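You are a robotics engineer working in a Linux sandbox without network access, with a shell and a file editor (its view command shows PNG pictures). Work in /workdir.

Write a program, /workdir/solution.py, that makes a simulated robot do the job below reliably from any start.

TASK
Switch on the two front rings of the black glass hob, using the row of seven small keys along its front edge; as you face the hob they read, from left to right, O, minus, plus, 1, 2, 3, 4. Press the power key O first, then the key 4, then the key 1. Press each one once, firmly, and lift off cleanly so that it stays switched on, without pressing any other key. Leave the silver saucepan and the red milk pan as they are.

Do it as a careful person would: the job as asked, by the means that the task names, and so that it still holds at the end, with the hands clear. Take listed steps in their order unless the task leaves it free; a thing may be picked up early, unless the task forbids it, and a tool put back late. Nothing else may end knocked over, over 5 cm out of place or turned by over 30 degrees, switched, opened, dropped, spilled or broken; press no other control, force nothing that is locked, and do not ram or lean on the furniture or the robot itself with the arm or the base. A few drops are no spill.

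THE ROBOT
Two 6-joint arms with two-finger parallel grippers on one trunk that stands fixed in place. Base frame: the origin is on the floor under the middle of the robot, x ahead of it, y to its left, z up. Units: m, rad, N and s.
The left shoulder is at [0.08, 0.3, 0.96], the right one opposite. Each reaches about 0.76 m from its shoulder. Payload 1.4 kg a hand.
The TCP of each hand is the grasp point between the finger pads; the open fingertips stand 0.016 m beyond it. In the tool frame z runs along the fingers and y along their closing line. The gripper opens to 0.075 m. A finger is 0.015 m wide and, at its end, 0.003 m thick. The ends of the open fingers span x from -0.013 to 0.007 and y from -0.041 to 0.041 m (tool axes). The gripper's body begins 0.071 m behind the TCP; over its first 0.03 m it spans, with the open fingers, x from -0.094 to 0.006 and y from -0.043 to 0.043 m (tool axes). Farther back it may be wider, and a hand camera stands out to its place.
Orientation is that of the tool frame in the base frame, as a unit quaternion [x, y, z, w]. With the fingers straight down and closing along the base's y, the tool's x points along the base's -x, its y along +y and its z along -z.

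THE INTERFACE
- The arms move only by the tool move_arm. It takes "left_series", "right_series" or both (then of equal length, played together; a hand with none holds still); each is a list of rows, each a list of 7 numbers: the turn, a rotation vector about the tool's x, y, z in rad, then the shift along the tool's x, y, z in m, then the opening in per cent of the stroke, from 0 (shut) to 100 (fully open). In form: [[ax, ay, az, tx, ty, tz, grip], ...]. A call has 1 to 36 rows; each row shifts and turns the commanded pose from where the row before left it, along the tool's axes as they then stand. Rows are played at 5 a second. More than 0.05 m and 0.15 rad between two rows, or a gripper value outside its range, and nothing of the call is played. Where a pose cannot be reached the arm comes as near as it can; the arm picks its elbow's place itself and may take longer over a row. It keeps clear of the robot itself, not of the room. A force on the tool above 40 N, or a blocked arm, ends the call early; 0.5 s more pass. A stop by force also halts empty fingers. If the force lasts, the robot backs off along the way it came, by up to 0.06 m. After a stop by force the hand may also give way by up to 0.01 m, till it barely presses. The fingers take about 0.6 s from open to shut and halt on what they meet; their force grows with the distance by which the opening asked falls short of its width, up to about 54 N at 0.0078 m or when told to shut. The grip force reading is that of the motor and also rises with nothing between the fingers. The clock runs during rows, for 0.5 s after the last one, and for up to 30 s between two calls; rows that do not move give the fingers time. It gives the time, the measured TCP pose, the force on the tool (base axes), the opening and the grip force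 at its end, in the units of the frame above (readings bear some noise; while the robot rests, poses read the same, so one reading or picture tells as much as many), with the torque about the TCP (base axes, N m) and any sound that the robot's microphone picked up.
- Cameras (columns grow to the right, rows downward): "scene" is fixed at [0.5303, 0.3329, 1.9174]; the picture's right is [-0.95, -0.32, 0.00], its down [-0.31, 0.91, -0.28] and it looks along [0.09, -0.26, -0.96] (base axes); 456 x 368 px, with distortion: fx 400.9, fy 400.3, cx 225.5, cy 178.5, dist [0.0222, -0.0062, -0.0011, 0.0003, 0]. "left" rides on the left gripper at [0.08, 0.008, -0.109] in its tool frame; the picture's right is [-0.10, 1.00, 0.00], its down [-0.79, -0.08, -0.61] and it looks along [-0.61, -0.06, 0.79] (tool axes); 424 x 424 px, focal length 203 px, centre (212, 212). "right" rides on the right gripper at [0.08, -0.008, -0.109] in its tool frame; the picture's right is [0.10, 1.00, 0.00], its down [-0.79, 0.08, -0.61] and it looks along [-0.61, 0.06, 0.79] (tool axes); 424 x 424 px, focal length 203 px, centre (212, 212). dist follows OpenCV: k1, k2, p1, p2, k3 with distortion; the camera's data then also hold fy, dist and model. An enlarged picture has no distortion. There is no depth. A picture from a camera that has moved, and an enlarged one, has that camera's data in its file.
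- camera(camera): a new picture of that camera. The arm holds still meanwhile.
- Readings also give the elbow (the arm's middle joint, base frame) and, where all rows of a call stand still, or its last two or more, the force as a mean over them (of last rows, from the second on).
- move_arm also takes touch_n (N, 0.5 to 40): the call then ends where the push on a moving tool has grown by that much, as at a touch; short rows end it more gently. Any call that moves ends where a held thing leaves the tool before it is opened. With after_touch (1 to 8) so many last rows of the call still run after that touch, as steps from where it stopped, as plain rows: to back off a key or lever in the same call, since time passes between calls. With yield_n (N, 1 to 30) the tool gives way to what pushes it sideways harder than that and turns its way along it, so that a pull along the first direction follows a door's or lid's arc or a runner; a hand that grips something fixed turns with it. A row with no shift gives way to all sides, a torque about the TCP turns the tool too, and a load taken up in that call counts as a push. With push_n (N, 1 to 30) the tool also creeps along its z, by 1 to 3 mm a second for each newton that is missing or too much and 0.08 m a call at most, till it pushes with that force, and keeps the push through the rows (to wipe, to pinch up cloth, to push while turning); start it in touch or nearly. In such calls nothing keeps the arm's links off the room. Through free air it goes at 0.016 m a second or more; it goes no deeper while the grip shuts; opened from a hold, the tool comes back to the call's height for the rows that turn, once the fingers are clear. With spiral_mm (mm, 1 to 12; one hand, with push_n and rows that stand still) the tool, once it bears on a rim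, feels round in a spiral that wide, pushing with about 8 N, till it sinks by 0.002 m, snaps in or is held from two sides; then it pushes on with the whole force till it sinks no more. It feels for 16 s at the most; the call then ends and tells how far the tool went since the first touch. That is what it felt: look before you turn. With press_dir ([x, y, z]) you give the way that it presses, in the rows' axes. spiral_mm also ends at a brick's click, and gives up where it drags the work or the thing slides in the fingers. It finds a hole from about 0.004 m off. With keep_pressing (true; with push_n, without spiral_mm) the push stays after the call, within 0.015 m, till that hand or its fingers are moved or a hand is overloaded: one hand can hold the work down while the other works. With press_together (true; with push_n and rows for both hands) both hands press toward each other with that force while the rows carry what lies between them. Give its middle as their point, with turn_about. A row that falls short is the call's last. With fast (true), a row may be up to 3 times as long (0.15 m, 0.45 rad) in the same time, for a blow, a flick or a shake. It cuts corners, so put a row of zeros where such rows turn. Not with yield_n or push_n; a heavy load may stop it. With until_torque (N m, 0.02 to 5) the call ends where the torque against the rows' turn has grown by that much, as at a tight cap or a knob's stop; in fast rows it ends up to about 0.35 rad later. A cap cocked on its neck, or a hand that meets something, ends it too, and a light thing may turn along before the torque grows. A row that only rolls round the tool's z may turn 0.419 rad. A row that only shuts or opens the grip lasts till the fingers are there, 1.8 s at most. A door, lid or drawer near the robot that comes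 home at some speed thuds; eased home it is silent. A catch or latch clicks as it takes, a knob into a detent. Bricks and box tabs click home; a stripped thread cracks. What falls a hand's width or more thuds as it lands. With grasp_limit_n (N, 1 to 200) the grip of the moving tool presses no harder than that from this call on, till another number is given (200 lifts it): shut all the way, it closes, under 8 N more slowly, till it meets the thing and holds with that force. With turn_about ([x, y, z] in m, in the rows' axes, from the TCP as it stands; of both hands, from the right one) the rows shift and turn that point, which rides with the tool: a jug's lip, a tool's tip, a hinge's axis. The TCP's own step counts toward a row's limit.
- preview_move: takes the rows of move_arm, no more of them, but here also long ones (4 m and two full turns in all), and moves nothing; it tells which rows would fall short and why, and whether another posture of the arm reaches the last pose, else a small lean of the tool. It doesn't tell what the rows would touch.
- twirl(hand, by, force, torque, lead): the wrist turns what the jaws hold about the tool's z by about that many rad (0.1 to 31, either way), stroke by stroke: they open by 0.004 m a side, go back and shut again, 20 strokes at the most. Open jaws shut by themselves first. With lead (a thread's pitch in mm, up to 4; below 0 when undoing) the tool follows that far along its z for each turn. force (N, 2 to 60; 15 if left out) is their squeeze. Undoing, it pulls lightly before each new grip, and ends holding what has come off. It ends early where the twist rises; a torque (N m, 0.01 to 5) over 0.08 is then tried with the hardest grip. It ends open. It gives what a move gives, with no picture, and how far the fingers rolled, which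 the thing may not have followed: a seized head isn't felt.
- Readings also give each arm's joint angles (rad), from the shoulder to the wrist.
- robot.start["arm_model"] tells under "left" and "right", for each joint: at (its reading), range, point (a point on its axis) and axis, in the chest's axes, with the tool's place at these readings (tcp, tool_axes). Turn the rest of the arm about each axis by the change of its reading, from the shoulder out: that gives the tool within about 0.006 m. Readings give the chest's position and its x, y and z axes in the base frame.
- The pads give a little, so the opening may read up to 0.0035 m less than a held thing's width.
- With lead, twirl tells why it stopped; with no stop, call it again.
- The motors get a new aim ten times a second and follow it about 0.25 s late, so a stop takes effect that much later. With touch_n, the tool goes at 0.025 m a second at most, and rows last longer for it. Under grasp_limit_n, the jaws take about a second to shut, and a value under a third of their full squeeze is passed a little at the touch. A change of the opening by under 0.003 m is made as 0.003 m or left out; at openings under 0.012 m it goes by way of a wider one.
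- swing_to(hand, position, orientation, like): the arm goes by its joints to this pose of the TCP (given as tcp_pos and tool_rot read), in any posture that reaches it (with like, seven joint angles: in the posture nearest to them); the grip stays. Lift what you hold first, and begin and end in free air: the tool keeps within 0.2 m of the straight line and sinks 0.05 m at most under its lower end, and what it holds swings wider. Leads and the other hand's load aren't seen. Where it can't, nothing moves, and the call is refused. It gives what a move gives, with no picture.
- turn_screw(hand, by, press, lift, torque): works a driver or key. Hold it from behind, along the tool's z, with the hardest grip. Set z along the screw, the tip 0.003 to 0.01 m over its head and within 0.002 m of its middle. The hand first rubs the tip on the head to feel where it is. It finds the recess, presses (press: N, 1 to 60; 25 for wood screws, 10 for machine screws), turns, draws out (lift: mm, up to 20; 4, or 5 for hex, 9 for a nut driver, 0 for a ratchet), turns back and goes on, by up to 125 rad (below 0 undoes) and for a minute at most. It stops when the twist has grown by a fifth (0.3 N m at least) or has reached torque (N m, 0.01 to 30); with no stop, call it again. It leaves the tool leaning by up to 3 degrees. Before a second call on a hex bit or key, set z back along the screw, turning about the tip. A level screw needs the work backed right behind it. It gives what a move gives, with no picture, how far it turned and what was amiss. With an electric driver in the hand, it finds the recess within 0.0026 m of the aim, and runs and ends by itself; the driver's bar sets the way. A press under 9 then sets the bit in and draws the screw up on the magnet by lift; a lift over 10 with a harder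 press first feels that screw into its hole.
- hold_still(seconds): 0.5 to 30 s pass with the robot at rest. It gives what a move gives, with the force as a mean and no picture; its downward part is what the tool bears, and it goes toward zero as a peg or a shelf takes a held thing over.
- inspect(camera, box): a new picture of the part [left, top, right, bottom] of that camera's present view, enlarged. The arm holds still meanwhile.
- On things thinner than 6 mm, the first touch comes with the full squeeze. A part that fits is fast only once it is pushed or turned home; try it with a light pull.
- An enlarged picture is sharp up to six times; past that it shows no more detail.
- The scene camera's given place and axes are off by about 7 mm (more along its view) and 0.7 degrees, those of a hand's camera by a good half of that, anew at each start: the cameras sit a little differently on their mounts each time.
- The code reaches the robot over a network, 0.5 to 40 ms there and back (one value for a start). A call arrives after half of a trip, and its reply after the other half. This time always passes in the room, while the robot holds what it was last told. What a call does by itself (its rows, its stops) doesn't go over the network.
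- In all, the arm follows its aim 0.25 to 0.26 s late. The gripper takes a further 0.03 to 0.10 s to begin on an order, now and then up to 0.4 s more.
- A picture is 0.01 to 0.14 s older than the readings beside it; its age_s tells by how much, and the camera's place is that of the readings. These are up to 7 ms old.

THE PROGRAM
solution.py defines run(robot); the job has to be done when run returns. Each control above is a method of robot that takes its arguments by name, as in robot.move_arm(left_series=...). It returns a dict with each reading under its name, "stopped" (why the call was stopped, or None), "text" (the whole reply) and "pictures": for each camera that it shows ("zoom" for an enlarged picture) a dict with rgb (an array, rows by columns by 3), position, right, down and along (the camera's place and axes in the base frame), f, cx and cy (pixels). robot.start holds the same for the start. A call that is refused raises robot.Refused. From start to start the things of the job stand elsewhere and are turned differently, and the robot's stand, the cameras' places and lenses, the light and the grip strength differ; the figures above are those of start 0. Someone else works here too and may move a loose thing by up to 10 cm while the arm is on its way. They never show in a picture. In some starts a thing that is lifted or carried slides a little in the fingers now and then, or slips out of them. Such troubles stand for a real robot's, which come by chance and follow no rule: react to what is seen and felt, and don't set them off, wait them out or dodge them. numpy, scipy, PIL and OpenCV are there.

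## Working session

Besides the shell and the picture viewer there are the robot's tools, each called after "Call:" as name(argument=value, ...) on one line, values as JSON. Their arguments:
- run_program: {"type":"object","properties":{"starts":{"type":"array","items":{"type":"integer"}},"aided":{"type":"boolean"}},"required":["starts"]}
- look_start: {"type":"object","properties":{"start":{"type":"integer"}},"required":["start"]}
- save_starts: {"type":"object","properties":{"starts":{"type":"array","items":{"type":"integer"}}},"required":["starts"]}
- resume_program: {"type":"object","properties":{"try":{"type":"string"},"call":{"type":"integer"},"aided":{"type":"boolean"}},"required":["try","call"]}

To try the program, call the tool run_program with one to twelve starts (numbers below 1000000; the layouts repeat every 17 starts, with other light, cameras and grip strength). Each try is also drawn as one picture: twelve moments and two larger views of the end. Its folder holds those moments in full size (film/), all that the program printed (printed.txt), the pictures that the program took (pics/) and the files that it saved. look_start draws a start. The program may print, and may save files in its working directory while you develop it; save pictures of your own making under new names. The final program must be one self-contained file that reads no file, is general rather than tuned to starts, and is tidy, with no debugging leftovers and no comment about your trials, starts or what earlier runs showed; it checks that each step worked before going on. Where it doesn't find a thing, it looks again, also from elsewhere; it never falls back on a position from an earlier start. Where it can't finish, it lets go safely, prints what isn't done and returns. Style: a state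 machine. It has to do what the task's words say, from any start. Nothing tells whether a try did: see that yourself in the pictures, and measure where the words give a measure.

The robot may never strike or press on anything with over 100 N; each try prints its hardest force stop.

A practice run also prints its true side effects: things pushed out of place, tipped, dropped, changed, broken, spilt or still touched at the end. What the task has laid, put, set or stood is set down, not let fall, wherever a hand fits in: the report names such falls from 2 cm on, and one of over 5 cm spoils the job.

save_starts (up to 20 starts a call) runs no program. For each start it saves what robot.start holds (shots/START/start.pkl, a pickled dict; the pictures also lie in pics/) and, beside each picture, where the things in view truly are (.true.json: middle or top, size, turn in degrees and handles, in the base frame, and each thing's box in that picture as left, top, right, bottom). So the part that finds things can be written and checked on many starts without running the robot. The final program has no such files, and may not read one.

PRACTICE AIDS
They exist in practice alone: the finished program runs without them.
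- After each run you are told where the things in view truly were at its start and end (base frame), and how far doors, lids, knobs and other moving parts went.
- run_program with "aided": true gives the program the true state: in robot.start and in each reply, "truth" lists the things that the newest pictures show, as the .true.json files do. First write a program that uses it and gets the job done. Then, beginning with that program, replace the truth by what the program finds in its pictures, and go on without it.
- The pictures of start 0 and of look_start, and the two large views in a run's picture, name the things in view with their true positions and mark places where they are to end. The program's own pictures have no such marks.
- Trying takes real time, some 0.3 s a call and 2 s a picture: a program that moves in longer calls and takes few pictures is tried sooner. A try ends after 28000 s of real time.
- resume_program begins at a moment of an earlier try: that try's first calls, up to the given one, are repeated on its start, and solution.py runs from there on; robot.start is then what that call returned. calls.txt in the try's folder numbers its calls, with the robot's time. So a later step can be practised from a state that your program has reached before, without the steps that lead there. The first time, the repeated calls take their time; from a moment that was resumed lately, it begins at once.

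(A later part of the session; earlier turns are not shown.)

Call:
run_program(starts=[102,103,104,105,106,114,115,116])

```text
start 102: the program crashed; ended at 1 s after 1 calls; force stops 0; side effects: none; picture: runs/013_start102/film.png
truly, at the start (base frame, m): hob power key middle [0.554, 0.258, 0.911], slid to -0.0 (shut 0.0, open 0.002); hob four zone key middle [0.554, -0.002, 0.911], slid to -0.0 (shut 0.0, open 0.002); hob one zone key middle [0.554, 0.118, 0.911], slid to -0.0 (shut 0.0, open 0.002); hob two zone key middle [0.554, 0.078, 0.911], slid to -0.0 (shut 0.0, open 0.002); hob three zone key middle [0.554, 0.038, 0.911], slid to -0.0 (shut 0.0, open 0.002); hob plus key middle [0.554, 0.178, 0.911], slid to -0.0 (shut 0.0, open 0.002); hob minus key middle [0.554, 0.218, 0.911], slid to -0.0 (shut 0.0, open 0.002); milk pan middle [0.647, 0.047, 0.962], turned -178.0 degrees; saucepan middle [0.798, 0.256, 0.97], turned 0.0 degrees; oven function knob middle [0.498, 0.276, 0.8], turned to -0.0 degrees (shut 0.0, open 180.0); oven temperature knob middle [0.498, -0.022, 0.8], turned to -0.0 degrees (shut 0.0, open 260.0); white tub middle [0.325, 0.635, 0.92], turned 0.0 degrees; lid middle [0.325, 0.635, 0.935], turned 0.0 degrees; oven manual middle [0.735, 0.515, 0.915], turned 42.0 degrees; fridge door middle [0.527, -0.665, 1.065], turned to 0.0 degrees (shut 0.0, open 100.0); oven door middle [0.517, 0.128, 0.509], turned to -0.0 degrees (shut 0.0, open 86.0)
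truly, at the end (base frame, m): hob power key middle [0.554, 0.258, 0.911], slid to -0.0 (shut 0.0, open 0.002); hob four zone key middle [0.554, -0.002, 0.911], slid to -0.0 (shut 0.0, open 0.002); hob one zone key middle [0.554, 0.118, 0.911], slid to -0.0 (shut 0.0, open 0.002); hob two zone key middle [0.554, 0.078, 0.911], slid to -0.0 (shut 0.0, open 0.002); hob three zone key middle [0.554, 0.038, 0.911], slid to -0.0 (shut 0.0, open 0.002); hob plus key middle [0.554, 0.178, 0.911], slid to -0.0 (shut 0.0, open 0.002); hob minus key middle [0.554, 0.218, 0.911], slid to -0.0 (shut 0.0, open 0.002); milk pan middle [0.647, 0.047, 0.962], turned -178.0 degrees; saucepan middle [0.798, 0.256, 0.97], turned 0.0 degrees; oven function knob middle [0.498, 0.276, 0.8], turned to -0.0 degrees (shut 0.0, open 180.0); oven temperature knob middle [0.498, -0.022, 0.8], turned to -0.0 degrees (shut 0.0, open 260.0); white tub middle [0.325, 0.635, 0.92], turned 0.0 degrees; lid middle [0.325, 0.635, 0.935], turned 0.0 degrees; fridge door middle [0.527, -0.665, 1.065], turned to 0.0 degrees (shut 0.0, open 100.0); oven manual middle [0.735, 0.515, 0.915], turned 42.0 degrees
truly, parts that move: hob power key slides from 0 (shut) to 2 (open) mm: -0 at the start, -0 to -0 on the way, -0 at the end; hob four zone key slides from 0 (shut) to 2 (open) mm: -0 at the start, -0 to -0 on the way, -0 at the end; hob one zone key slides from 0 (shut) to 2 (open) mm: -0 at the start, -0 to -0 on the way, -0 at the end; hob two zone key slides from 0 (shut) to 2 (open) mm: -0 at the start, -0 to -0 on the way, -0 at the end; hob three zone key slides from 0 (shut) to 2 (open) mm: -0 at the start, -0 to -0 on the way, -0 at the end; hob plus key slides from 0 (shut) to 2 (open) mm: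 -0 at the start, -0 to -0 on the way, -0 at the end; hob minus key slides from 0 (shut) to 2 (open) mm: -0 at the start, -0 to -0 on the way, -0 at the end; oven function knob turns from 0 (shut) to 180 (open) degrees: -0 at the start, -0 to -0 on the way, -0 at the end
Traceback (most recent call last):
  File "solution.py", line 1183, in run
    try: _JOB[0].run()
         ~~~~~~~~~~~^^
  File "solution.py", line 867, in run
    state = state()
  File "solution.py", line 887, in clear_view
    arm.go(arm.pose.shifted((-0.04, 0.0, 0.02)), rest=0)
    ~~~~~~^^^^^^^^^^^^^^^^^^^^^^^^^^^^^^^^^^^^^^^^^^^^^^
  File "solution.py", line 791, in go
    self.command(aim, step, rest)
    ~~~~~~~~~~~~^^^^^^^^^^^^^^^^^
  File "solution.py", line 1177, in _cmd
    _oldcmd(s, aim, step, rest, via)
    ~~~~~~~^^^^^^^^^^^^^^^^^^^^^^^^^
  File "solution.py", line 1138, in new
    r = old(*a, **k); after(r, *a, **k); return r
  File "solution.py", line 1138, in new
    r = old(*a, **k); after(r, *a, **k); return r
                      ~~~~~^^^^^^^^^^^^
  File "solution.py", line 1149, in <lambda>
    _wrap(Arm, 'command', lambda r, s, aim, step, rest=0, via=(): _p('   mv', _N[0], s.side[0], 'tip', s.fingertip() * 1000, 'lag', (s.pose.pos - aim.pos) * 1000, 'rot', np.degrees(Rotation.from_matrix(s.pose.rot @ aim.rot.T).as_rotvec()), 'F', s.force))
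                                                                                                                                                                                                                                                     ^^^^^^^
AttributeError: 'Arm' object has no attribute 'force'

start 103: the program crashed; ended at 2 s after 1 calls; force stops 0; side effects: none; picture: runs/013_start103/film.png
truly, at the start (base frame, m): hob power key middle [0.504, 0.308, 0.911], slid to -0.0 (shut 0.0, open 0.002); hob four zone key middle [0.504, 0.048, 0.911], slid to -0.0 (shut 0.0, open 0.002); hob one zone key middle [0.504, 0.168, 0.911], slid to -0.0 (shut 0.0, open 0.002); hob two zone key middle [0.504, 0.128, 0.911], slid to -0.0 (shut 0.0, open 0.002); hob three zone key middle [0.504, 0.088, 0.911], slid to -0.0 (shut 0.0, open 0.002); hob plus key middle [0.504, 0.228, 0.911], slid to -0.0 (shut 0.0, open 0.002); hob minus key middle [0.504, 0.268, 0.911], slid to -0.0 (shut 0.0, open 0.002); milk pan middle [0.66, 0.016, 0.962], turned -1.0 degrees; saucepan middle [0.704, 0.236, 0.97], turned -16.0 degrees; oven function knob middle [0.448, 0.326, 0.8], turned to -0.0 degrees (shut 0.0, open 180.0); oven temperature knob middle [0.448, 0.028, 0.8], turned to -0.0 degrees (shut 0.0, open 260.0); fridge door middle [0.477, -0.615, 1.065], turned to 0.0 degrees (shut 0.0, open 100.0); white tub middle [0.275, 0.685, 0.92], turned 0.0 degrees; lid middle [0.275, 0.685, 0.935], turned 0.0 degrees; oven door middle [0.467, 0.178, 0.509], turned to -0.0 degrees (shut 0.0, open 86.0)
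truly, at the end (base frame, m): hob power key middle [0.504, 0.308, 0.911], slid to -0.0 (shut 0.0, open 0.002); hob four zone key middle [0.504, 0.048, 0.911], slid to -0.0 (shut 0.0, open 0.002); hob one zone key middle [0.504, 0.168, 0.911], slid to -0.0 (shut 0.0, open 0.002); hob two zone key middle [0.504, 0.128, 0.911], slid to -0.0 (shut 0.0, open 0.002); hob three zone key middle [0.504, 0.088, 0.911], slid to -0.0 (shut 0.0, open 0.002); hob plus key middle [0.504, 0.228, 0.911], slid to -0.0 (shut 0.0, open 0.002); hob minus key middle [0.504, 0.268, 0.911], slid to -0.0 (shut 0.0, open 0.002); milk pan middle [0.66, 0.016, 0.962], turned -1.0 degrees; saucepan middle [0.704, 0.236, 0.97], turned -16.0 degrees; oven function knob middle [0.448, 0.326, 0.8], turned to -0.0 degrees (shut 0.0, open 180.0); oven temperature knob middle [0.448, 0.028, 0.8], turned to -0.0 degrees (shut 0.0, open 260.0); fridge door middle [0.477, -0.615, 1.065], turned to 0.0 degrees (shut 0.0, open 100.0); lid middle [0.275, 0.685, 0.935], turned 0.0 degrees; white tub middle [0.275, 0.685, 0.92], turned 0.0 degrees
truly, parts that move: hob power key slides from 0 (shut) to 2 (open) mm: -0 at the start, -0 to -0 on the way, -0 at the end; hob four zone key slides from 0 (shut) to 2 (open) mm: -0 at the start, -0 to -0 on the way, -0 at the end; hob one zone key slides from 0 (shut) to 2 (open) mm: -0 at the start, -0 to -0 on the way, -0 at the end; hob two zone key slides from 0 (shut) to 2 (open) mm: -0 at the start, -0 to -0 on the way, -0 at the end; hob three zone key slides from 0 (shut) to 2 (open) mm: -0 at the start, -0 to -0 on the way, -0 at the end; hob plus key slides from 0 (shut) to 2 (open) mm: -0 at the start, -0 to -0 on the way, -0 at the end; hob minus key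 slides from 0 (shut) to 2 (open) mm: -0 at the start, -0 to -0 on the way, -0 at the end; oven function knob turns from 0 (shut) to 180 (open) degrees: -0 at the start, -0 to -0 on the way, -0 at the end
Traceback (most recent call last):
  File "solution.py", line 1183, in run
    try: _JOB[0].run()
         ~~~~~~~~~~~^^
  File "solution.py", line 867, in run
    state = state()
  File "solution.py", line 888, in clear_view
    arm.go(waiting)
    ~~~~~~^^^^^^^^^
  File "solution.py", line 791, in go
    self.command(aim, step, rest)
    ~~~~~~~~~~~~^^^^^^^^^^^^^^^^^
  File "solution.py", line 1177, in _cmd
    _oldcmd(s, aim, step, rest, via)
    ~~~~~~~^^^^^^^^^^^^^^^^^^^^^^^^^
  File "solution.py", line 1138, in new
    r = old(*a, **k); after(r, *a, **k); return r
  File "solution.py", line 1138, in new
    r = old(*a, **k); after(r, *a, **k); return r
                      ~~~~~^^^^^^^^^^^^
  File "solution.py", line 1149, in <lambda>
    _wrap(Arm, 'command', lambda r, s, aim, step, rest=0, via=(): _p('   mv', _N[0], s.side[0], 'tip', s.fingertip() * 1000, 'lag', (s.pose.pos - aim.pos) * 1000, 'rot', np.degrees(Rotation.from_matrix(s.pose.rot @ aim.rot.T).as_rotvec()), 'F', s.force))
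                                                                                                                                                                                                                                                     ^^^^^^^
AttributeError: 'Arm' object has no attribute 'force'

start 104: the program crashed; ended at 1 s after 1 calls; force stops 0; side effects: none; picture: runs/013_start104/film.png
truly, at the start (base frame, m): hob power key middle [0.604, 0.258, 0.911], slid to -0.0 (shut 0.0, open 0.002); hob four zone key middle [0.604, -0.002, 0.911], slid to -0.0 (shut 0.0, open 0.002); hob one zone key middle [0.604, 0.118, 0.911], slid to -0.0 (shut 0.0, open 0.002); hob two zone key middle [0.604, 0.078, 0.911], slid to -0.0 (shut 0.0, open 0.002); hob three zone key middle [0.604, 0.038, 0.911], slid to -0.0 (shut 0.0, open 0.002); hob plus key middle [0.604, 0.178, 0.911], slid to -0.0 (shut 0.0, open 0.002); hob minus key middle [0.604, 0.218, 0.911], slid to -0.0 (shut 0.0, open 0.002); milk pan middle [0.701, -0.044, 0.962], turned -177.0 degrees; saucepan middle [0.735, 0.194, 0.97], turned 179.0 degrees; oven function knob middle [0.548, 0.276, 0.8], turned to -0.0 degrees (shut 0.0, open 180.0); oven temperature knob middle [0.548, -0.022, 0.8], turned to -0.0 degrees (shut 0.0, open 260.0); oven manual middle [0.785, 0.515, 0.915], turned 42.0 degrees; fridge door middle [0.577, -0.665, 1.065], turned to 0.0 degrees (shut 0.0, open 100.0); oven door middle [0.567, 0.128, 0.509], turned to -0.0 degrees (shut 0.0, open 86.0)
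truly, at the end (base frame, m): hob power key middle [0.604, 0.258, 0.911], slid to -0.0 (shut 0.0, open 0.002); hob four zone key middle [0.604, -0.002, 0.911], slid to -0.0 (shut 0.0, open 0.002); hob one zone key middle [0.604, 0.118, 0.911], slid to -0.0 (shut 0.0, open 0.002); hob two zone key middle [0.604, 0.078, 0.911], slid to -0.0 (shut 0.0, open 0.002); hob three zone key middle [0.604, 0.038, 0.911], slid to -0.0 (shut 0.0, open 0.002); hob plus key middle [0.604, 0.178, 0.911], slid to -0.0 (shut 0.0, open 0.002); hob minus key middle [0.604, 0.218, 0.911], slid to -0.0 (shut 0.0, open 0.002); milk pan middle [0.701, -0.044, 0.962], turned -177.0 degrees; saucepan middle [0.735, 0.194, 0.97], turned 179.0 degrees; oven function knob middle [0.548, 0.276, 0.8], turned to -0.0 degrees (shut 0.0, open 180.0); oven temperature knob middle [0.548, -0.022, 0.8], turned to -0.0 degrees (shut 0.0, open 260.0); fridge door middle [0.577, -0.665, 1.065], turned to 0.0 degrees (shut 0.0, open 100.0)
truly, parts that move: hob power key slides from 0 (shut) to 2 (open) mm: -0 at the start, -0 to -0 on the way, -0 at the end; hob four zone key slides from 0 (shut) to 2 (open) mm: -0 at the start, -0 to -0 on the way, -0 at the end; hob one zone key slides from 0 (shut) to 2 (open) mm: -0 at the start, -0 to -0 on the way, -0 at the end; hob two zone key slides from 0 (shut) to 2 (open) mm: -0 at the start, -0 to -0 on the way, -0 at the end; hob three zone key slides from 0 (shut) to 2 (open) mm: -0 at the start, -0 to -0 on the way, -0 at the end; hob plus key slides from 0 (shut) to 2 (open) mm: -0 at the start, -0 to -0 on the way, -0 at the end; hob minus key slides from 0 (shut) to 2 (open) mm: -0 at the start, -0 to -0 on the way, -0 at the end; oven function knob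 turns from 0 (shut) to 180 (open) degrees: -0 at the start, -0 to -0 on the way, -0 at the end
Traceback (most recent call last):
  File "solution.py", line 1183, in run
    try: _JOB[0].run()
         ~~~~~~~~~~~^^
  File "solution.py", line 867, in run
    state = state()
  File "solution.py", line 887, in clear_view
    arm.go(arm.pose.shifted((-0.04, 0.0, 0.02)), rest=0)
    ~~~~~~^^^^^^^^^^^^^^^^^^^^^^^^^^^^^^^^^^^^^^^^^^^^^^
  File "solution.py", line 791, in go
    self.command(aim, step, rest)
    ~~~~~~~~~~~~^^^^^^^^^^^^^^^^^
  File "solution.py", line 1177, in _cmd
    _oldcmd(s, aim, step, rest, via)
    ~~~~~~~^^^^^^^^^^^^^^^^^^^^^^^^^
  File "solution.py", line 1138, in new
    r = old(*a, **k); after(r, *a, **k); return r
  File "solution.py", line 1138, in new
    r = old(*a, **k); after(r, *a, **k); return r
                      ~~~~~^^^^^^^^^^^^
  File "solution.py", line 1149, in <lambda>
    _wrap(Arm, 'command', lambda r, s, aim, step, rest=0, via=(): _p('   mv', _N[0], s.side[0], 'tip', s.fingertip() * 1000, 'lag', (s.pose.pos - aim.pos) * 1000, 'rot', np.degrees(Rotation.from_matrix(s.pose.rot @ aim.rot.T).as_rotvec()), 'F', s.force))
                                                                                                                                                                                                                                                     ^^^^^^^
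AttributeError: 'Arm' object has no attribute 'force'

start 105: the program crashed; ended at 1 s after 1 calls; force stops 0; side effects: none; picture: runs/013_start105/film.png
truly, at the start (base frame, m): hob power key middle [0.554, 0.258, 0.911], slid to -0.0 (shut 0.0, open 0.002); hob four zone key middle [0.554, -0.002, 0.911], slid to -0.0 (shut 0.0, open 0.002); hob one zone key middle [0.554, 0.118, 0.911], slid to -0.0 (shut 0.0, open 0.002); hob two zone key middle [0.554, 0.078, 0.911], slid to -0.0 (shut 0.0, open 0.002); hob three zone key middle [0.554, 0.038, 0.911], slid to -0.0 (shut 0.0, open 0.002); hob plus key middle [0.554, 0.178, 0.911], slid to -0.0 (shut 0.0, open 0.002); hob minus key middle [0.554, 0.218, 0.911], slid to -0.0 (shut 0.0, open 0.002); milk pan middle [0.674, -0.043, 0.962], turned 27.0 degrees; saucepan middle [0.798, 0.256, 0.97], turned 0.0 degrees; oven function knob middle [0.498, 0.276, 0.8], turned to -0.0 degrees (shut 0.0, open 180.0); oven temperature knob middle [0.498, -0.022, 0.8], turned to -0.0 degrees (shut 0.0, open 260.0); white tub middle [0.325, 0.635, 0.92], turned 0.0 degrees; lid middle [0.325, 0.635, 0.935], turned 0.0 degrees; oven manual middle [0.735, 0.515, 0.915], turned 42.0 degrees; fridge door middle [0.527, -0.665, 1.065], turned to 0.0 degrees (shut 0.0, open 100.0); oven door middle [0.517, 0.128, 0.509], turned to -0.0 degrees (shut 0.0, open 86.0)
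truly, at the end (base frame, m): hob power key middle [0.554, 0.258, 0.911], slid to -0.0 (shut 0.0, open 0.002); hob four zone key middle [0.554, -0.002, 0.911], slid to -0.0 (shut 0.0, open 0.002); hob one zone key middle [0.554, 0.118, 0.911], slid to -0.0 (shut 0.0, open 0.002); hob two zone key middle [0.554, 0.078, 0.911], slid to -0.0 (shut 0.0, open 0.002); hob three zone key middle [0.554, 0.038, 0.911], slid to -0.0 (shut 0.0, open 0.002); hob plus key middle [0.554, 0.178, 0.911], slid to -0.0 (shut 0.0, open 0.002); hob minus key middle [0.554, 0.218, 0.911], slid to -0.0 (shut 0.0, open 0.002); milk pan middle [0.674, -0.043, 0.962], turned 27.0 degrees; saucepan middle [0.798, 0.256, 0.97], turned 0.0 degrees; oven function knob middle [0.498, 0.276, 0.8], turned to -0.0 degrees (shut 0.0, open 180.0); oven temperature knob middle [0.498, -0.022, 0.8], turned to -0.0 degrees (shut 0.0, open 260.0); white tub middle [0.325, 0.635, 0.92], turned 0.0 degrees; lid middle [0.325, 0.635, 0.935], turned 0.0 degrees; fridge door middle [0.527, -0.665, 1.065], turned to 0.0 degrees (shut 0.0, open 100.0); oven manual middle [0.735, 0.515, 0.915], turned 42.0 degrees
truly, parts that move: hob power key slides from 0 (shut) to 2 (open) mm: -0 at the start, -0 to -0 on the way, -0 at the end; hob four zone key slides from 0 (shut) to 2 (open) mm: -0 at the start, -0 to -0 on the way, -0 at the end; hob one zone key slides from 0 (shut) to 2 (open) mm: -0 at the start, -0 to -0 on the way, -0 at the end; hob two zone key slides from 0 (shut) to 2 (open) mm: -0 at the start, -0 to -0 on the way, -0 at the end; hob three zone key slides from 0 (shut) to 2 (open) mm: -0 at the start, -0 to -0 on the way, -0 at the end; hob plus key slides from 0 (shut) to 2 (open) mm: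 -0 at the start, -0 to -0 on the way, -0 at the end; hob minus key slides from 0 (shut) to 2 (open) mm: -0 at the start, -0 to -0 on the way, -0 at the end; oven function knob turns from 0 (shut) to 180 (open) degrees: -0 at the start, -0 to -0 on the way, -0 at the end
Traceback (most recent call last):
  File "solution.py", line 1183, in run
    try: _JOB[0].run()
         ~~~~~~~~~~~^^
  File "solution.py", line 867, in run
    state = state()
  File "solution.py", line 887, in clear_view
    arm.go(arm.pose.shifted((-0.04, 0.0, 0.02)), rest=0)
    ~~~~~~^^^^^^^^^^^^^^^^^^^^^^^^^^^^^^^^^^^^^^^^^^^^^^
  File "solution.py", line 791, in go
    self.command(aim, step, rest)
    ~~~~~~~~~~~~^^^^^^^^^^^^^^^^^
  File "solution.py", line 1177, in _cmd
    _oldcmd(s, aim, step, rest, via)
    ~~~~~~~^^^^^^^^^^^^^^^^^^^^^^^^^
  File "solution.py", line 1138, in new
    r = old(*a, **k); after(r, *a, **k); return r
  File "solution.py", line 1138, in new
    r = old(*a, **k); after(r, *a, **k); return r
                      ~~~~~^^^^^^^^^^^^
  File "solution.py", line 1149, in <lambda>
    _wrap(Arm, 'command', lambda r, s, aim, step, rest=0, via=(): _p('   mv', _N[0], s.side[0], 'tip', s.fingertip() * 1000, 'lag', (s.pose.pos - aim.pos) * 1000, 'rot', np.degrees(Rotation.from_matrix(s.pose.rot @ aim.rot.T).as_rotvec()), 'F', s.force))
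                                                                                                                                                                                                                                                     ^^^^^^^
AttributeError: 'Arm' object has no attribute 'force'

start 106: the program crashed; ended at 1 s after 1 calls; force stops 0; side effects: none; picture: runs/013_start106/film.png
truly, at the start (base frame, m): hob power key middle [0.604, 0.308, 0.911], slid to -0.0 (shut 0.0, open 0.002); hob four zone key middle [0.604, 0.048, 0.911], slid to -0.0 (shut 0.0, open 0.002); hob one zone key middle [0.604, 0.168, 0.911], slid to -0.0 (shut 0.0, open 0.002); hob two zone key middle [0.604, 0.128, 0.911], slid to -0.0 (shut 0.0, open 0.002); hob three zone key middle [0.604, 0.088, 0.911], slid to -0.0 (shut 0.0, open 0.002); hob plus key middle [0.604, 0.228, 0.911], slid to -0.0 (shut 0.0, open 0.002); hob minus key middle [0.604, 0.268, 0.911], slid to -0.0 (shut 0.0, open 0.002); milk pan middle [0.862, 0.041, 0.962], turned 3.0 degrees; saucepan middle [0.851, 0.26, 0.97], turned -13.0 degrees; oven function knob middle [0.548, 0.326, 0.8], turned to -0.0 degrees (shut 0.0, open 180.0); oven temperature knob middle [0.548, 0.028, 0.8], turned to -0.0 degrees (shut 0.0, open 260.0); white tub middle [0.375, 0.685, 0.92], turned 0.0 degrees; lid middle [0.375, 0.685, 0.935], turned 0.0 degrees; fridge door middle [0.577, -0.615, 1.065], turned to 0.0 degrees (shut 0.0, open 100.0); oven door middle [0.567, 0.178, 0.509], turned to -0.0 degrees (shut 0.0, open 86.0)
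truly, at the end (base frame, m): hob power key middle [0.604, 0.308, 0.911], slid to -0.0 (shut 0.0, open 0.002); hob four zone key middle [0.604, 0.048, 0.911], slid to -0.0 (shut 0.0, open 0.002); hob one zone key middle [0.604, 0.168, 0.911], slid to -0.0 (shut 0.0, open 0.002); hob two zone key middle [0.604, 0.128, 0.911], slid to -0.0 (shut 0.0, open 0.002); hob three zone key middle [0.604, 0.088, 0.911], slid to -0.0 (shut 0.0, open 0.002); hob plus key middle [0.604, 0.228, 0.911], slid to -0.0 (shut 0.0, open 0.002); hob minus key middle [0.604, 0.268, 0.911], slid to -0.0 (shut 0.0, open 0.002); milk pan middle [0.862, 0.041, 0.962], turned 3.0 degrees; saucepan middle [0.851, 0.26, 0.97], turned -13.0 degrees; oven function knob middle [0.548, 0.326, 0.8], turned to -0.0 degrees (shut 0.0, open 180.0); oven temperature knob middle [0.548, 0.028, 0.8], turned to -0.0 degrees (shut 0.0, open 260.0); white tub middle [0.375, 0.685, 0.92], turned 0.0 degrees; lid middle [0.375, 0.685, 0.935], turned 0.0 degrees; fridge door middle [0.577, -0.615, 1.065], turned to 0.0 degrees (shut 0.0, open 100.0)
truly, parts that move: hob power key slides from 0 (shut) to 2 (open) mm: -0 at the start, -0 to -0 on the way, -0 at the end; hob four zone key slides from 0 (shut) to 2 (open) mm: -0 at the start, -0 to -0 on the way, -0 at the end; hob one zone key slides from 0 (shut) to 2 (open) mm: -0 at the start, -0 to -0 on the way, -0 at the end; hob two zone key slides from 0 (shut) to 2 (open) mm: -0 at the start, -0 to -0 on the way, -0 at the end; hob three zone key slides from 0 (shut) to 2 (open) mm: -0 at the start, -0 to -0 on the way, -0 at the end; hob plus key slides from 0 (shut) to 2 (open) mm: -0 at the start, -0 to -0 on the way, -0 at the end; hob minus key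 slides from 0 (shut) to 2 (open) mm: -0 at the start, -0 to -0 on the way, -0 at the end; oven function knob turns from 0 (shut) to 180 (open) degrees: -0 at the start, -0 to -0 on the way, -0 at the end
Traceback (most recent call last):
  File "solution.py", line 1183, in run
    try: _JOB[0].run()
         ~~~~~~~~~~~^^
  File "solution.py", line 867, in run
    state = state()
  File "solution.py", line 887, in clear_view
    arm.go(arm.pose.shifted((-0.04, 0.0, 0.02)), rest=0)
    ~~~~~~^^^^^^^^^^^^^^^^^^^^^^^^^^^^^^^^^^^^^^^^^^^^^^
  File "solution.py", line 791, in go
    self.command(aim, step, rest)
    ~~~~~~~~~~~~^^^^^^^^^^^^^^^^^
  File "solution.py", line 1177, in _cmd
    _oldcmd(s, aim, step, rest, via)
    ~~~~~~~^^^^^^^^^^^^^^^^^^^^^^^^^
  File "solution.py", line 1138, in new
    r = old(*a, **k); after(r, *a, **k); return r
  File "solution.py", line 1138, in new
    r = old(*a, **k); after(r, *a, **k); return r
                      ~~~~~^^^^^^^^^^^^
  File "solution.py", line 1149, in <lambda>
    _wrap(Arm, 'command', lambda r, s, aim, step, rest=0, via=(): _p('   mv', _N[0], s.side[0], 'tip', s.fingertip() * 1000, 'lag', (s.pose.pos - aim.pos) * 1000, 'rot', np.degrees(Rotation.from_matrix(s.pose.rot @ aim.rot.T).as_rotvec()), 'F', s.force))
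                                                                                                                                                                                                                                                     ^^^^^^^
AttributeError: 'Arm' object has no attribute 'force'

start 114: the program crashed; ended at 2 s after 1 calls; force stops 0; side effects: none; picture: runs/013_start114/film.png
truly, at the start (base frame, m): hob power key middle [0.504, 0.258, 0.911], slid to -0.0 (shut 0.0, open 0.002); hob four zone key middle [0.504, -0.002, 0.911], slid to -0.0 (shut 0.0, open 0.002); hob one zone key middle [0.504, 0.118, 0.911], slid to -0.0 (shut 0.0, open 0.002); hob two zone key middle [0.504, 0.078, 0.911], slid to -0.0 (shut 0.0, open 0.002); hob three zone key middle [0.504, 0.038, 0.911], slid to -0.0 (shut 0.0, open 0.002); hob plus key middle [0.504, 0.178, 0.911], slid to -0.0 (shut 0.0, open 0.002); hob minus key middle [0.504, 0.218, 0.911], slid to -0.0 (shut 0.0, open 0.002); milk pan middle [0.76, -0.066, 0.962], turned -2.0 degrees; saucepan middle [0.665, 0.211, 0.97], turned -7.0 degrees; oven function knob middle [0.448, 0.276, 0.8], turned to -0.0 degrees (shut 0.0, open 180.0); oven temperature knob middle [0.448, -0.022, 0.8], turned to -0.0 degrees (shut 0.0, open 260.0); white tub middle [0.275, 0.635, 0.92], turned 0.0 degrees; lid middle [0.275, 0.635, 0.935], turned 0.0 degrees; fridge door middle [0.477, -0.665, 1.065], turned to 0.0 degrees (shut 0.0, open 100.0); oven manual middle [0.685, 0.515, 0.915], turned 42.0 degrees; oven door middle [0.467, 0.128, 0.509], turned to -0.0 degrees (shut 0.0, open 86.0)
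truly, at the end (base frame, m): hob power key middle [0.504, 0.258, 0.911], slid to -0.0 (shut 0.0, open 0.002); hob four zone key middle [0.504, -0.002, 0.911], slid to -0.0 (shut 0.0, open 0.002); hob one zone key middle [0.504, 0.118, 0.911], slid to -0.0 (shut 0.0, open 0.002); hob two zone key middle [0.504, 0.078, 0.911], slid to -0.0 (shut 0.0, open 0.002); hob three zone key middle [0.504, 0.038, 0.911], slid to -0.0 (shut 0.0, open 0.002); hob plus key middle [0.504, 0.178, 0.911], slid to -0.0 (shut 0.0, open 0.002); hob minus key middle [0.504, 0.218, 0.911], slid to -0.0 (shut 0.0, open 0.002); milk pan middle [0.76, -0.066, 0.962], turned -2.0 degrees; saucepan middle [0.665, 0.211, 0.97], turned -7.0 degrees; oven temperature knob middle [0.448, -0.022, 0.8], turned to -0.0 degrees (shut 0.0, open 260.0); oven function knob middle [0.448, 0.276, 0.8], turned to -0.0 degrees (shut 0.0, open 180.0); lid middle [0.275, 0.635, 0.935], turned 0.0 degrees; white tub middle [0.275, 0.635, 0.92], turned 0.0 degrees; fridge door middle [0.477, -0.665, 1.065], turned to 0.0 degrees (shut 0.0, open 100.0)
truly, parts that move: hob power key slides from 0 (shut) to 2 (open) mm: -0 at the start, -0 to -0 on the way, -0 at the end; hob four zone key slides from 0 (shut) to 2 (open) mm: -0 at the start, -0 to -0 on the way, -0 at the end; hob one zone key slides from 0 (shut) to 2 (open) mm: -0 at the start, -0 to -0 on the way, -0 at the end; hob two zone key slides from 0 (shut) to 2 (open) mm: -0 at the start, -0 to -0 on the way, -0 at the end; hob three zone key slides from 0 (shut) to 2 (open) mm: -0 at the start, -0 to -0 on the way, -0 at the end; hob plus key slides from 0 (shut) to 2 (open) mm: -0 at the start, -0 to -0 on the way, -0 at the end; hob minus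 key slides from 0 (shut) to 2 (open) mm: -0 at the start, -0 to -0 on the way, -0 at the end; oven function knob turns from 0 (shut) to 180 (open) degrees: -0 at the start, -0 to -0 on the way, -0 at the end
Traceback (most recent call last):
  File "solution.py", line 1183, in run
    try: _JOB[0].run()
         ~~~~~~~~~~~^^
  File "solution.py", line 867, in run
    state = state()
  File "solution.py", line 888, in clear_view
    arm.go(waiting)
    ~~~~~~^^^^^^^^^
  File "solution.py", line 791, in go
    self.command(aim, step, rest)
    ~~~~~~~~~~~~^^^^^^^^^^^^^^^^^
  File "solution.py", line 1177, in _cmd
    _oldcmd(s, aim, step, rest, via)
    ~~~~~~~^^^^^^^^^^^^^^^^^^^^^^^^^
  File "solution.py", line 1138, in new
    r = old(*a, **k); after(r, *a, **k); return r
  File "solution.py", line 1138, in new
    r = old(*a, **k); after(r, *a, **k); return r
                      ~~~~~^^^^^^^^^^^^
  File "solution.py", line 1149, in <lambda>
    _wrap(Arm, 'command', lambda r, s, aim, step, rest=0, via=(): _p('   mv', _N[0], s.side[0], 'tip', s.fingertip() * 1000, 'lag', (s.pose.pos - aim.pos) * 1000, 'rot', np.degrees(Rotation.from_matrix(s.pose.rot @ aim.rot.T).as_rotvec()), 'F', s.force))
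                                                                                                                                                                                                                                                     ^^^^^^^
AttributeError: 'Arm' object has no attribute 'force'

start 115: the program crashed; ended at 1 s after 1 calls; force stops 0; side effects: none; picture: runs/013_start115/film.png
truly, at the start (base frame, m): hob power key middle [0.554, 0.258, 0.911], slid to -0.0 (shut 0.0, open 0.002); hob four zone key middle [0.554, -0.002, 0.911], slid to -0.0 (shut 0.0, open 0.002); hob one zone key middle [0.554, 0.118, 0.911], slid to -0.0 (shut 0.0, open 0.002); hob two zone key middle [0.554, 0.078, 0.911], slid to -0.0 (shut 0.0, open 0.002); hob three zone key middle [0.554, 0.038, 0.911], slid to -0.0 (shut 0.0, open 0.002); hob plus key middle [0.554, 0.178, 0.911], slid to -0.0 (shut 0.0, open 0.002); hob minus key middle [0.554, 0.218, 0.911], slid to -0.0 (shut 0.0, open 0.002); milk pan middle [0.75, -0.04, 0.962], turned -61.0 degrees; saucepan middle [0.65, 0.236, 0.97], turned -178.0 degrees; oven function knob middle [0.498, 0.276, 0.8], turned to -0.0 degrees (shut 0.0, open 180.0); oven temperature knob middle [0.498, -0.022, 0.8], turned to -0.0 degrees (shut 0.0, open 260.0); oven manual middle [0.735, 0.515, 0.915], turned 42.0 degrees; fridge door middle [0.527, -0.665, 1.065], turned to 0.0 degrees (shut 0.0, open 100.0); oven door middle [0.517, 0.128, 0.509], turned to -0.0 degrees (shut 0.0, open 86.0)
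truly, at the end (base frame, m): hob power key middle [0.554, 0.258, 0.911], slid to -0.0 (shut 0.0, open 0.002); hob four zone key middle [0.554, -0.002, 0.911], slid to -0.0 (shut 0.0, open 0.002); hob one zone key middle [0.554, 0.118, 0.911], slid to -0.0 (shut 0.0, open 0.002); hob two zone key middle [0.554, 0.078, 0.911], slid to -0.0 (shut 0.0, open 0.002); hob three zone key middle [0.554, 0.038, 0.911], slid to -0.0 (shut 0.0, open 0.002); hob plus key middle [0.554, 0.178, 0.911], slid to -0.0 (shut 0.0, open 0.002); hob minus key middle [0.554, 0.218, 0.911], slid to -0.0 (shut 0.0, open 0.002); milk pan middle [0.75, -0.04, 0.962], turned -61.0 degrees; saucepan middle [0.65, 0.236, 0.97], turned -178.0 degrees; oven function knob middle [0.498, 0.276, 0.8], turned to -0.0 degrees (shut 0.0, open 180.0); oven temperature knob middle [0.498, -0.022, 0.8], turned to -0.0 degrees (shut 0.0, open 260.0); fridge door middle [0.527, -0.665, 1.065], turned to 0.0 degrees (shut 0.0, open 100.0); oven manual middle [0.735, 0.515, 0.915], turned 42.0 degrees
truly, parts that move: hob power key slides from 0 (shut) to 2 (open) mm: -0 at the start, -0 to -0 on the way, -0 at the end; hob four zone key slides from 0 (shut) to 2 (open) mm: -0 at the start, -0 to -0 on the way, -0 at the end; hob one zone key slides from 0 (shut) to 2 (open) mm: -0 at the start, -0 to -0 on the way, -0 at the end; hob two zone key slides from 0 (shut) to 2 (open) mm: -0 at the start, -0 to -0 on the way, -0 at the end; hob three zone key slides from 0 (shut) to 2 (open) mm: -0 at the start, -0 to -0 on the way, -0 at the end; hob plus key slides from 0 (shut) to 2 (open) mm: -0 at the start, -0 to -0 on the way, -0 at the end; hob minus key slides from 0 (shut) to 2 (open) mm: -0 at the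 start, -0 to -0 on the way, -0 at the end; oven function knob turns from 0 (shut) to 180 (open) degrees: -0 at the start, -0 to -0 on the way, -0 at the end
Traceback (most recent call last):
  File "solution.py", line 1183, in run
    try: _JOB[0].run()
         ~~~~~~~~~~~^^
  File "solution.py", line 867, in run
    state = state()
  File "solution.py", line 887, in clear_view
    arm.go(arm.pose.shifted((-0.04, 0.0, 0.02)), rest=0)
    ~~~~~~^^^^^^^^^^^^^^^^^^^^^^^^^^^^^^^^^^^^^^^^^^^^^^
  File "solution.py", line 791, in go
    self.command(aim, step, rest)
    ~~~~~~~~~~~~^^^^^^^^^^^^^^^^^
  File "solution.py", line 1177, in _cmd
    _oldcmd(s, aim, step, rest, via)
    ~~~~~~~^^^^^^^^^^^^^^^^^^^^^^^^^
  File "solution.py", line 1138, in new
    r = old(*a, **k); after(r, *a, **k); return r
  File "solution.py", line 1138, in new
    r = old(*a, **k); after(r, *a, **k); return r
                      ~~~~~^^^^^^^^^^^^
  File "solution.py", line 1149, in <lambda>
    _wrap(Arm, 'command', lambda r, s, aim, step, rest=0, via=(): _p('   mv', _N[0], s.side[0], 'tip', s.fingertip() * 1000, 'lag', (s.pose.pos - aim.pos) * 1000, 'rot', np.degrees(Rotation.from_matrix(s.pose.rot @ aim.rot.T).as_rotvec()), 'F', s.force))
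                                                                                                                                                                                                                                                     ^^^^^^^
AttributeError: 'Arm' object has no attribute 'force'

start 116: the program crashed; ended at 2 s after 1 calls; force stops 0; side effects: none; picture: runs/013_start116/film.png
truly, at the start (base frame, m): hob power key middle [0.504, 0.258, 0.911], slid to -0.0 (shut 0.0, open 0.002); hob four zone key middle [0.504, -0.002, 0.911], slid to -0.0 (shut 0.0, open 0.002); hob one zone key middle [0.504, 0.118, 0.911], slid to -0.0 (shut 0.0, open 0.002); hob two zone key middle [0.504, 0.078, 0.911], slid to -0.0 (shut 0.0, open 0.002); hob three zone key middle [0.504, 0.038, 0.911], slid to -0.0 (shut 0.0, open 0.002); hob plus key middle [0.504, 0.178, 0.911], slid to -0.0 (shut 0.0, open 0.002); hob minus key middle [0.504, 0.218, 0.911], slid to -0.0 (shut 0.0, open 0.002); milk pan middle [0.665, 0.01, 0.962], turned -176.0 degrees; saucepan middle [0.626, 0.232, 0.97], turned -177.0 degrees; oven function knob middle [0.448, 0.276, 0.8], turned to -0.0 degrees (shut 0.0, open 180.0); oven temperature knob middle [0.448, -0.022, 0.8], turned to -0.0 degrees (shut 0.0, open 260.0); white tub middle [0.275, 0.635, 0.92], turned 0.0 degrees; lid middle [0.275, 0.635, 0.935], turned 0.0 degrees; fridge door middle [0.477, -0.665, 1.065], turned to 0.0 degrees (shut 0.0, open 100.0); oven manual middle [0.685, 0.515, 0.915], turned 42.0 degrees; oven door middle [0.467, 0.128, 0.509], turned to -0.0 degrees (shut 0.0, open 86.0)
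truly, at the end (base frame, m): hob power key middle [0.504, 0.258, 0.911], slid to -0.0 (shut 0.0, open 0.002); hob four zone key middle [0.504, -0.002, 0.911], slid to -0.0 (shut 0.0, open 0.002); hob one zone key middle [0.504, 0.118, 0.911], slid to -0.0 (shut 0.0, open 0.002); hob two zone key middle [0.504, 0.078, 0.911], slid to -0.0 (shut 0.0, open 0.002); hob three zone key middle [0.504, 0.038, 0.911], slid to -0.0 (shut 0.0, open 0.002); hob plus key middle [0.504, 0.178, 0.911], slid to -0.0 (shut 0.0, open 0.002); hob minus key middle [0.504, 0.218, 0.911], slid to -0.0 (shut 0.0, open 0.002); milk pan middle [0.665, 0.01, 0.962], turned -176.0 degrees; saucepan middle [0.626, 0.232, 0.97], turned -177.0 degrees; oven temperature knob middle [0.448, -0.022, 0.8], turned to -0.0 degrees (shut 0.0, open 260.0); oven function knob middle [0.448, 0.276, 0.8], turned to -0.0 degrees (shut 0.0, open 180.0); lid middle [0.275, 0.635, 0.935], turned 0.0 degrees; white tub middle [0.275, 0.635, 0.92], turned 0.0 degrees; fridge door middle [0.477, -0.665, 1.065], turned to 0.0 degrees (shut 0.0, open 100.0)
truly, parts that move: hob power key slides from 0 (shut) to 2 (open) mm: -0 at the start, -0 to -0 on the way, -0 at the end; hob four zone key slides from 0 (shut) to 2 (open) mm: -0 at the start, -0 to -0 on the way, -0 at the end; hob one zone key slides from 0 (shut) to 2 (open) mm: -0 at the start, -0 to -0 on the way, -0 at the end; hob two zone key slides from 0 (shut) to 2 (open) mm: -0 at the start, -0 to -0 on the way, -0 at the end; hob three zone key slides from 0 (shut) to 2 (open) mm: -0 at the start, -0 to -0 on the way, -0 at the end; hob plus key slides from 0 (shut) to 2 (open) mm: -0 at the start, -0 to -0 on the way, -0 at the end; hob minus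 key slides from 0 (shut) to 2 (open) mm: -0 at the start, -0 to -0 on the way, -0 at the end; oven function knob turns from 0 (shut) to 180 (open) degrees: -0 at the start, -0 to -0 on the way, -0 at the end
Traceback (most recent call last):
  File "solution.py", line 1183, in run
    try: _JOB[0].run()
         ~~~~~~~~~~~^^
  File "solution.py", line 867, in run
    state = state()
  File "solution.py", line 888, in clear_view
    arm.go(waiting)
    ~~~~~~^^^^^^^^^
  File "solution.py", line 791, in go
    self.command(aim, step, rest)
    ~~~~~~~~~~~~^^^^^^^^^^^^^^^^^
  File "solution.py", line 1177, in _cmd
    _oldcmd(s, aim, step, rest, via)
    ~~~~~~~^^^^^^^^^^^^^^^^^^^^^^^^^
  File "solution.py", line 1138, in new
    r = old(*a, **k); after(r, *a, **k); return r
  File "solution.py", line 1138, in new
    r = old(*a, **k); after(r, *a, **k); return r
                      ~~~~~^^^^^^^^^^^^
  File "solution.py", line 1149, in <lambda>
    _wrap(Arm, 'command', lambda r, s, aim, step, rest=0, via=(): _p('   mv', _N[0], s.side[0], 'tip', s.fingertip() * 1000, 'lag', (s.pose.pos - aim.pos) * 1000, 'rot', np.degrees(Rotation.from_matrix(s.pose.rot @ aim.rot.T).as_rotvec()), 'F', s.force))
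                                                                                                                                                                                                                                                     ^^^^^^^
AttributeError: 'Arm' object has no attribute 'force'
```

```bash
cd /workdir && cat dev/debug_tail.py && cat dev/build.sh && cat dev/summ.sh && wc -l src/*.py
```

```text
# ======== DEV ONLY ========
import pickle as _pk, time as _tm
np.set_printoptions(precision=1, suppress=True, linewidth=200)
_LOG = []
_f = open('dbg.txt', 'w')
def _p(*a):
    print(*a, file=_f, flush=True)
def _ypr(R):
    a = Rotation.from_matrix(R).as_euler('ZYZ', degrees=True); return '(%.0f %.0f %.0f)' % (a[0], 180 - a[1], a[2])
def _wrap(cls, name, after):
    old = getattr(cls, name) if cls else globals()[name]
    def new(*a, **k):
        r = old(*a, **k); after(r, *a, **k); return r
    new.__name__ = name
    if cls: setattr(cls, name, new)
    else: globals()[name] = new
_N = [0]; _LAST = [None]
def _call(r, self, control, **k):
    _N[0] += 1
    if control == 'move_arm': _LAST[0] = {a: b for a, b in r.items() if a != 'pictures'}
    for l in r['text'].splitlines():
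        if l.startswith('heard') or 'out of reach' in l or 'stopped' in l or (control == 'preview_move' and 'every row' not in l): _p('   !!', _N[0], control, l[:200])
_wrap(Link, 'call', _call)
_wrap(Arm, 'command', lambda r, s, aim, step, rest=0, via=(): _p('   mv', _N[0], s.side[0], 'tip', s.fingertip() * 1000, 'lag', (s.pose.pos - aim.pos) * 1000, 'rot', np.degrees(Rotation.from_matrix(s.pose.rot @ aim.rot.T).as_rotvec()), 'F', s.force))
_wrap(Arm, 'command', lambda r, s, aim, step, rest=0, via=(): _LOG.append(('mv', _N[0], s.side, aim.rot, aim.pos, _LAST[0])))
def _fit(r, view, hob, pivot, spread):
    _LOG.append(('fit', _N[0], view.rgb.astype(np.uint8), view.camera.rot, view.camera.pos, view.focal, view.centre, hob.rot, hob.pos, pivot, spread))
    _p('   fit', _N[0], 'f%.0f' % view.focal[0], ' '.join('%s:%.2f' % (m.key, m.score) for m in r.marks), 'rot', np.degrees(Rotation.from_matrix(r.hob.rot).as_rotvec()))
_wrap(None, 'fit_row', _fit)
_wrap(None, 'find_rim', lambda r, v, h, sh, vis: _p('   rim', _N[0], sh.name, r[0][:2] * 1000, '%.2f' % r[1]))
def _hs(r, v, h, sh, c, vis, yaws):
    sc = r[0]; b = sc.argmax(); far = np.abs((np.arange(360) - b + 180) % 360 - 180) > 12
    _p('   handle', _N[0], sh.name, b, '%.2f 2nd %.2f' % (sc[b], sc[far].max()))
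_wrap(None, 'handle_scores', _hs)
_wrap(None, 'find_mount_error', lambda r, s: _p('   mount', r[0] * 1000, '%.2f' % r[1]))
_wrap(HobJob, 'sight_key', lambda r, s: _p('   sight', s.key, 'key', s.hob(KEYS[s.key]) * 1000, 'key-tip', (s.hob(KEYS[s.key]) - s.arm.fingertip()) * 1000))
_wrap(HobJob, 'choose_plan', lambda r, s: _p('PLAN', s.key, s.plan.side, _ypr(s.plan.rot), 'room %.1f score %.1f' % (s.plan.room, s.plan.score), 'away', s.plan.away * 10, len(s.plan.route)))
_wrap(HobJob, 'find_hob', lambda r, s: _p('HOB', s.hob.pos * 1000, s.hob_in_scene.pos * 1000))
_wrap(HobJob, 'after_setback', lambda r, s, st, e: _p('SETBACK', st.__name__, e))
_wrap(HobJob, 'ring_glows', lambda r, s, k: _p('   glow', _N[0], k, r))
_JOB = [None]
_oldcmd = Arm.command
def _cmd(s, aim, step, rest=0, via=()):
    j = _JOB[0]
    if step == 0.012 and rest == 1:
        keep = j.hob, j.hob_in_hand
        try:
            j.sight_key()
            _p('PRESSED', j.key, _ypr(j.plan.rot), 'key-tip', (j.hob(KEYS[j.key]) - s.fingertip()) * 1000, 'lag', (s.pose.pos - s.aim.pos) * 1000)
        except Setback: _p('PRESSED', j.key, 'unseen')
        j.hob, j.hob_in_hand = keep
    _oldcmd(s, aim, step, rest, via)
Arm.command = _cmd
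def run(robot):
    t = _tm.process_time()
    _LOG.append(('start', 0, {a: b for a, b in robot.start.items() if a != 'pictures'}))
    _JOB[0] = HobJob(robot)
    try: _JOB[0].run()
    finally:
        _p('cpu', _tm.process_time() - t); _pk.dump(_LOG, open('log.pkl', 'wb'))
cd /workdir; cat src/[a-z]_*.py > dev/sol.py; cat dev/sol.py dev/debug_tail.py > solution.py
for d in "$@"; do echo "$(basename $d): $(grep -o "PLAN . .\|heard: .*\|SETBACK.*\|!! [0-9]* [a-z_]* [^h].*" $d/dbg.txt | sed 's/heard: //;s/PLAN //' | cut -c1-70 | tr '\n' ';') $(grep PRESSED $d/dbg.txt | sed 's/.*key-tip//;s/lag.*//;s/PRESSED//;s/  */ /g' | tr -d '\n') $(grep cpu $d/dbg.txt | cut -c1-8)"; done
   46 src/a_head.py
   98 src/b_geom.py
  145 src/c_row.py
  104 src/d_pans.py
   47 src/e_mount.py
  263 src/f_plan.py
  125 src/g_arm.py
  295 src/h_job.py
 1123 total
```

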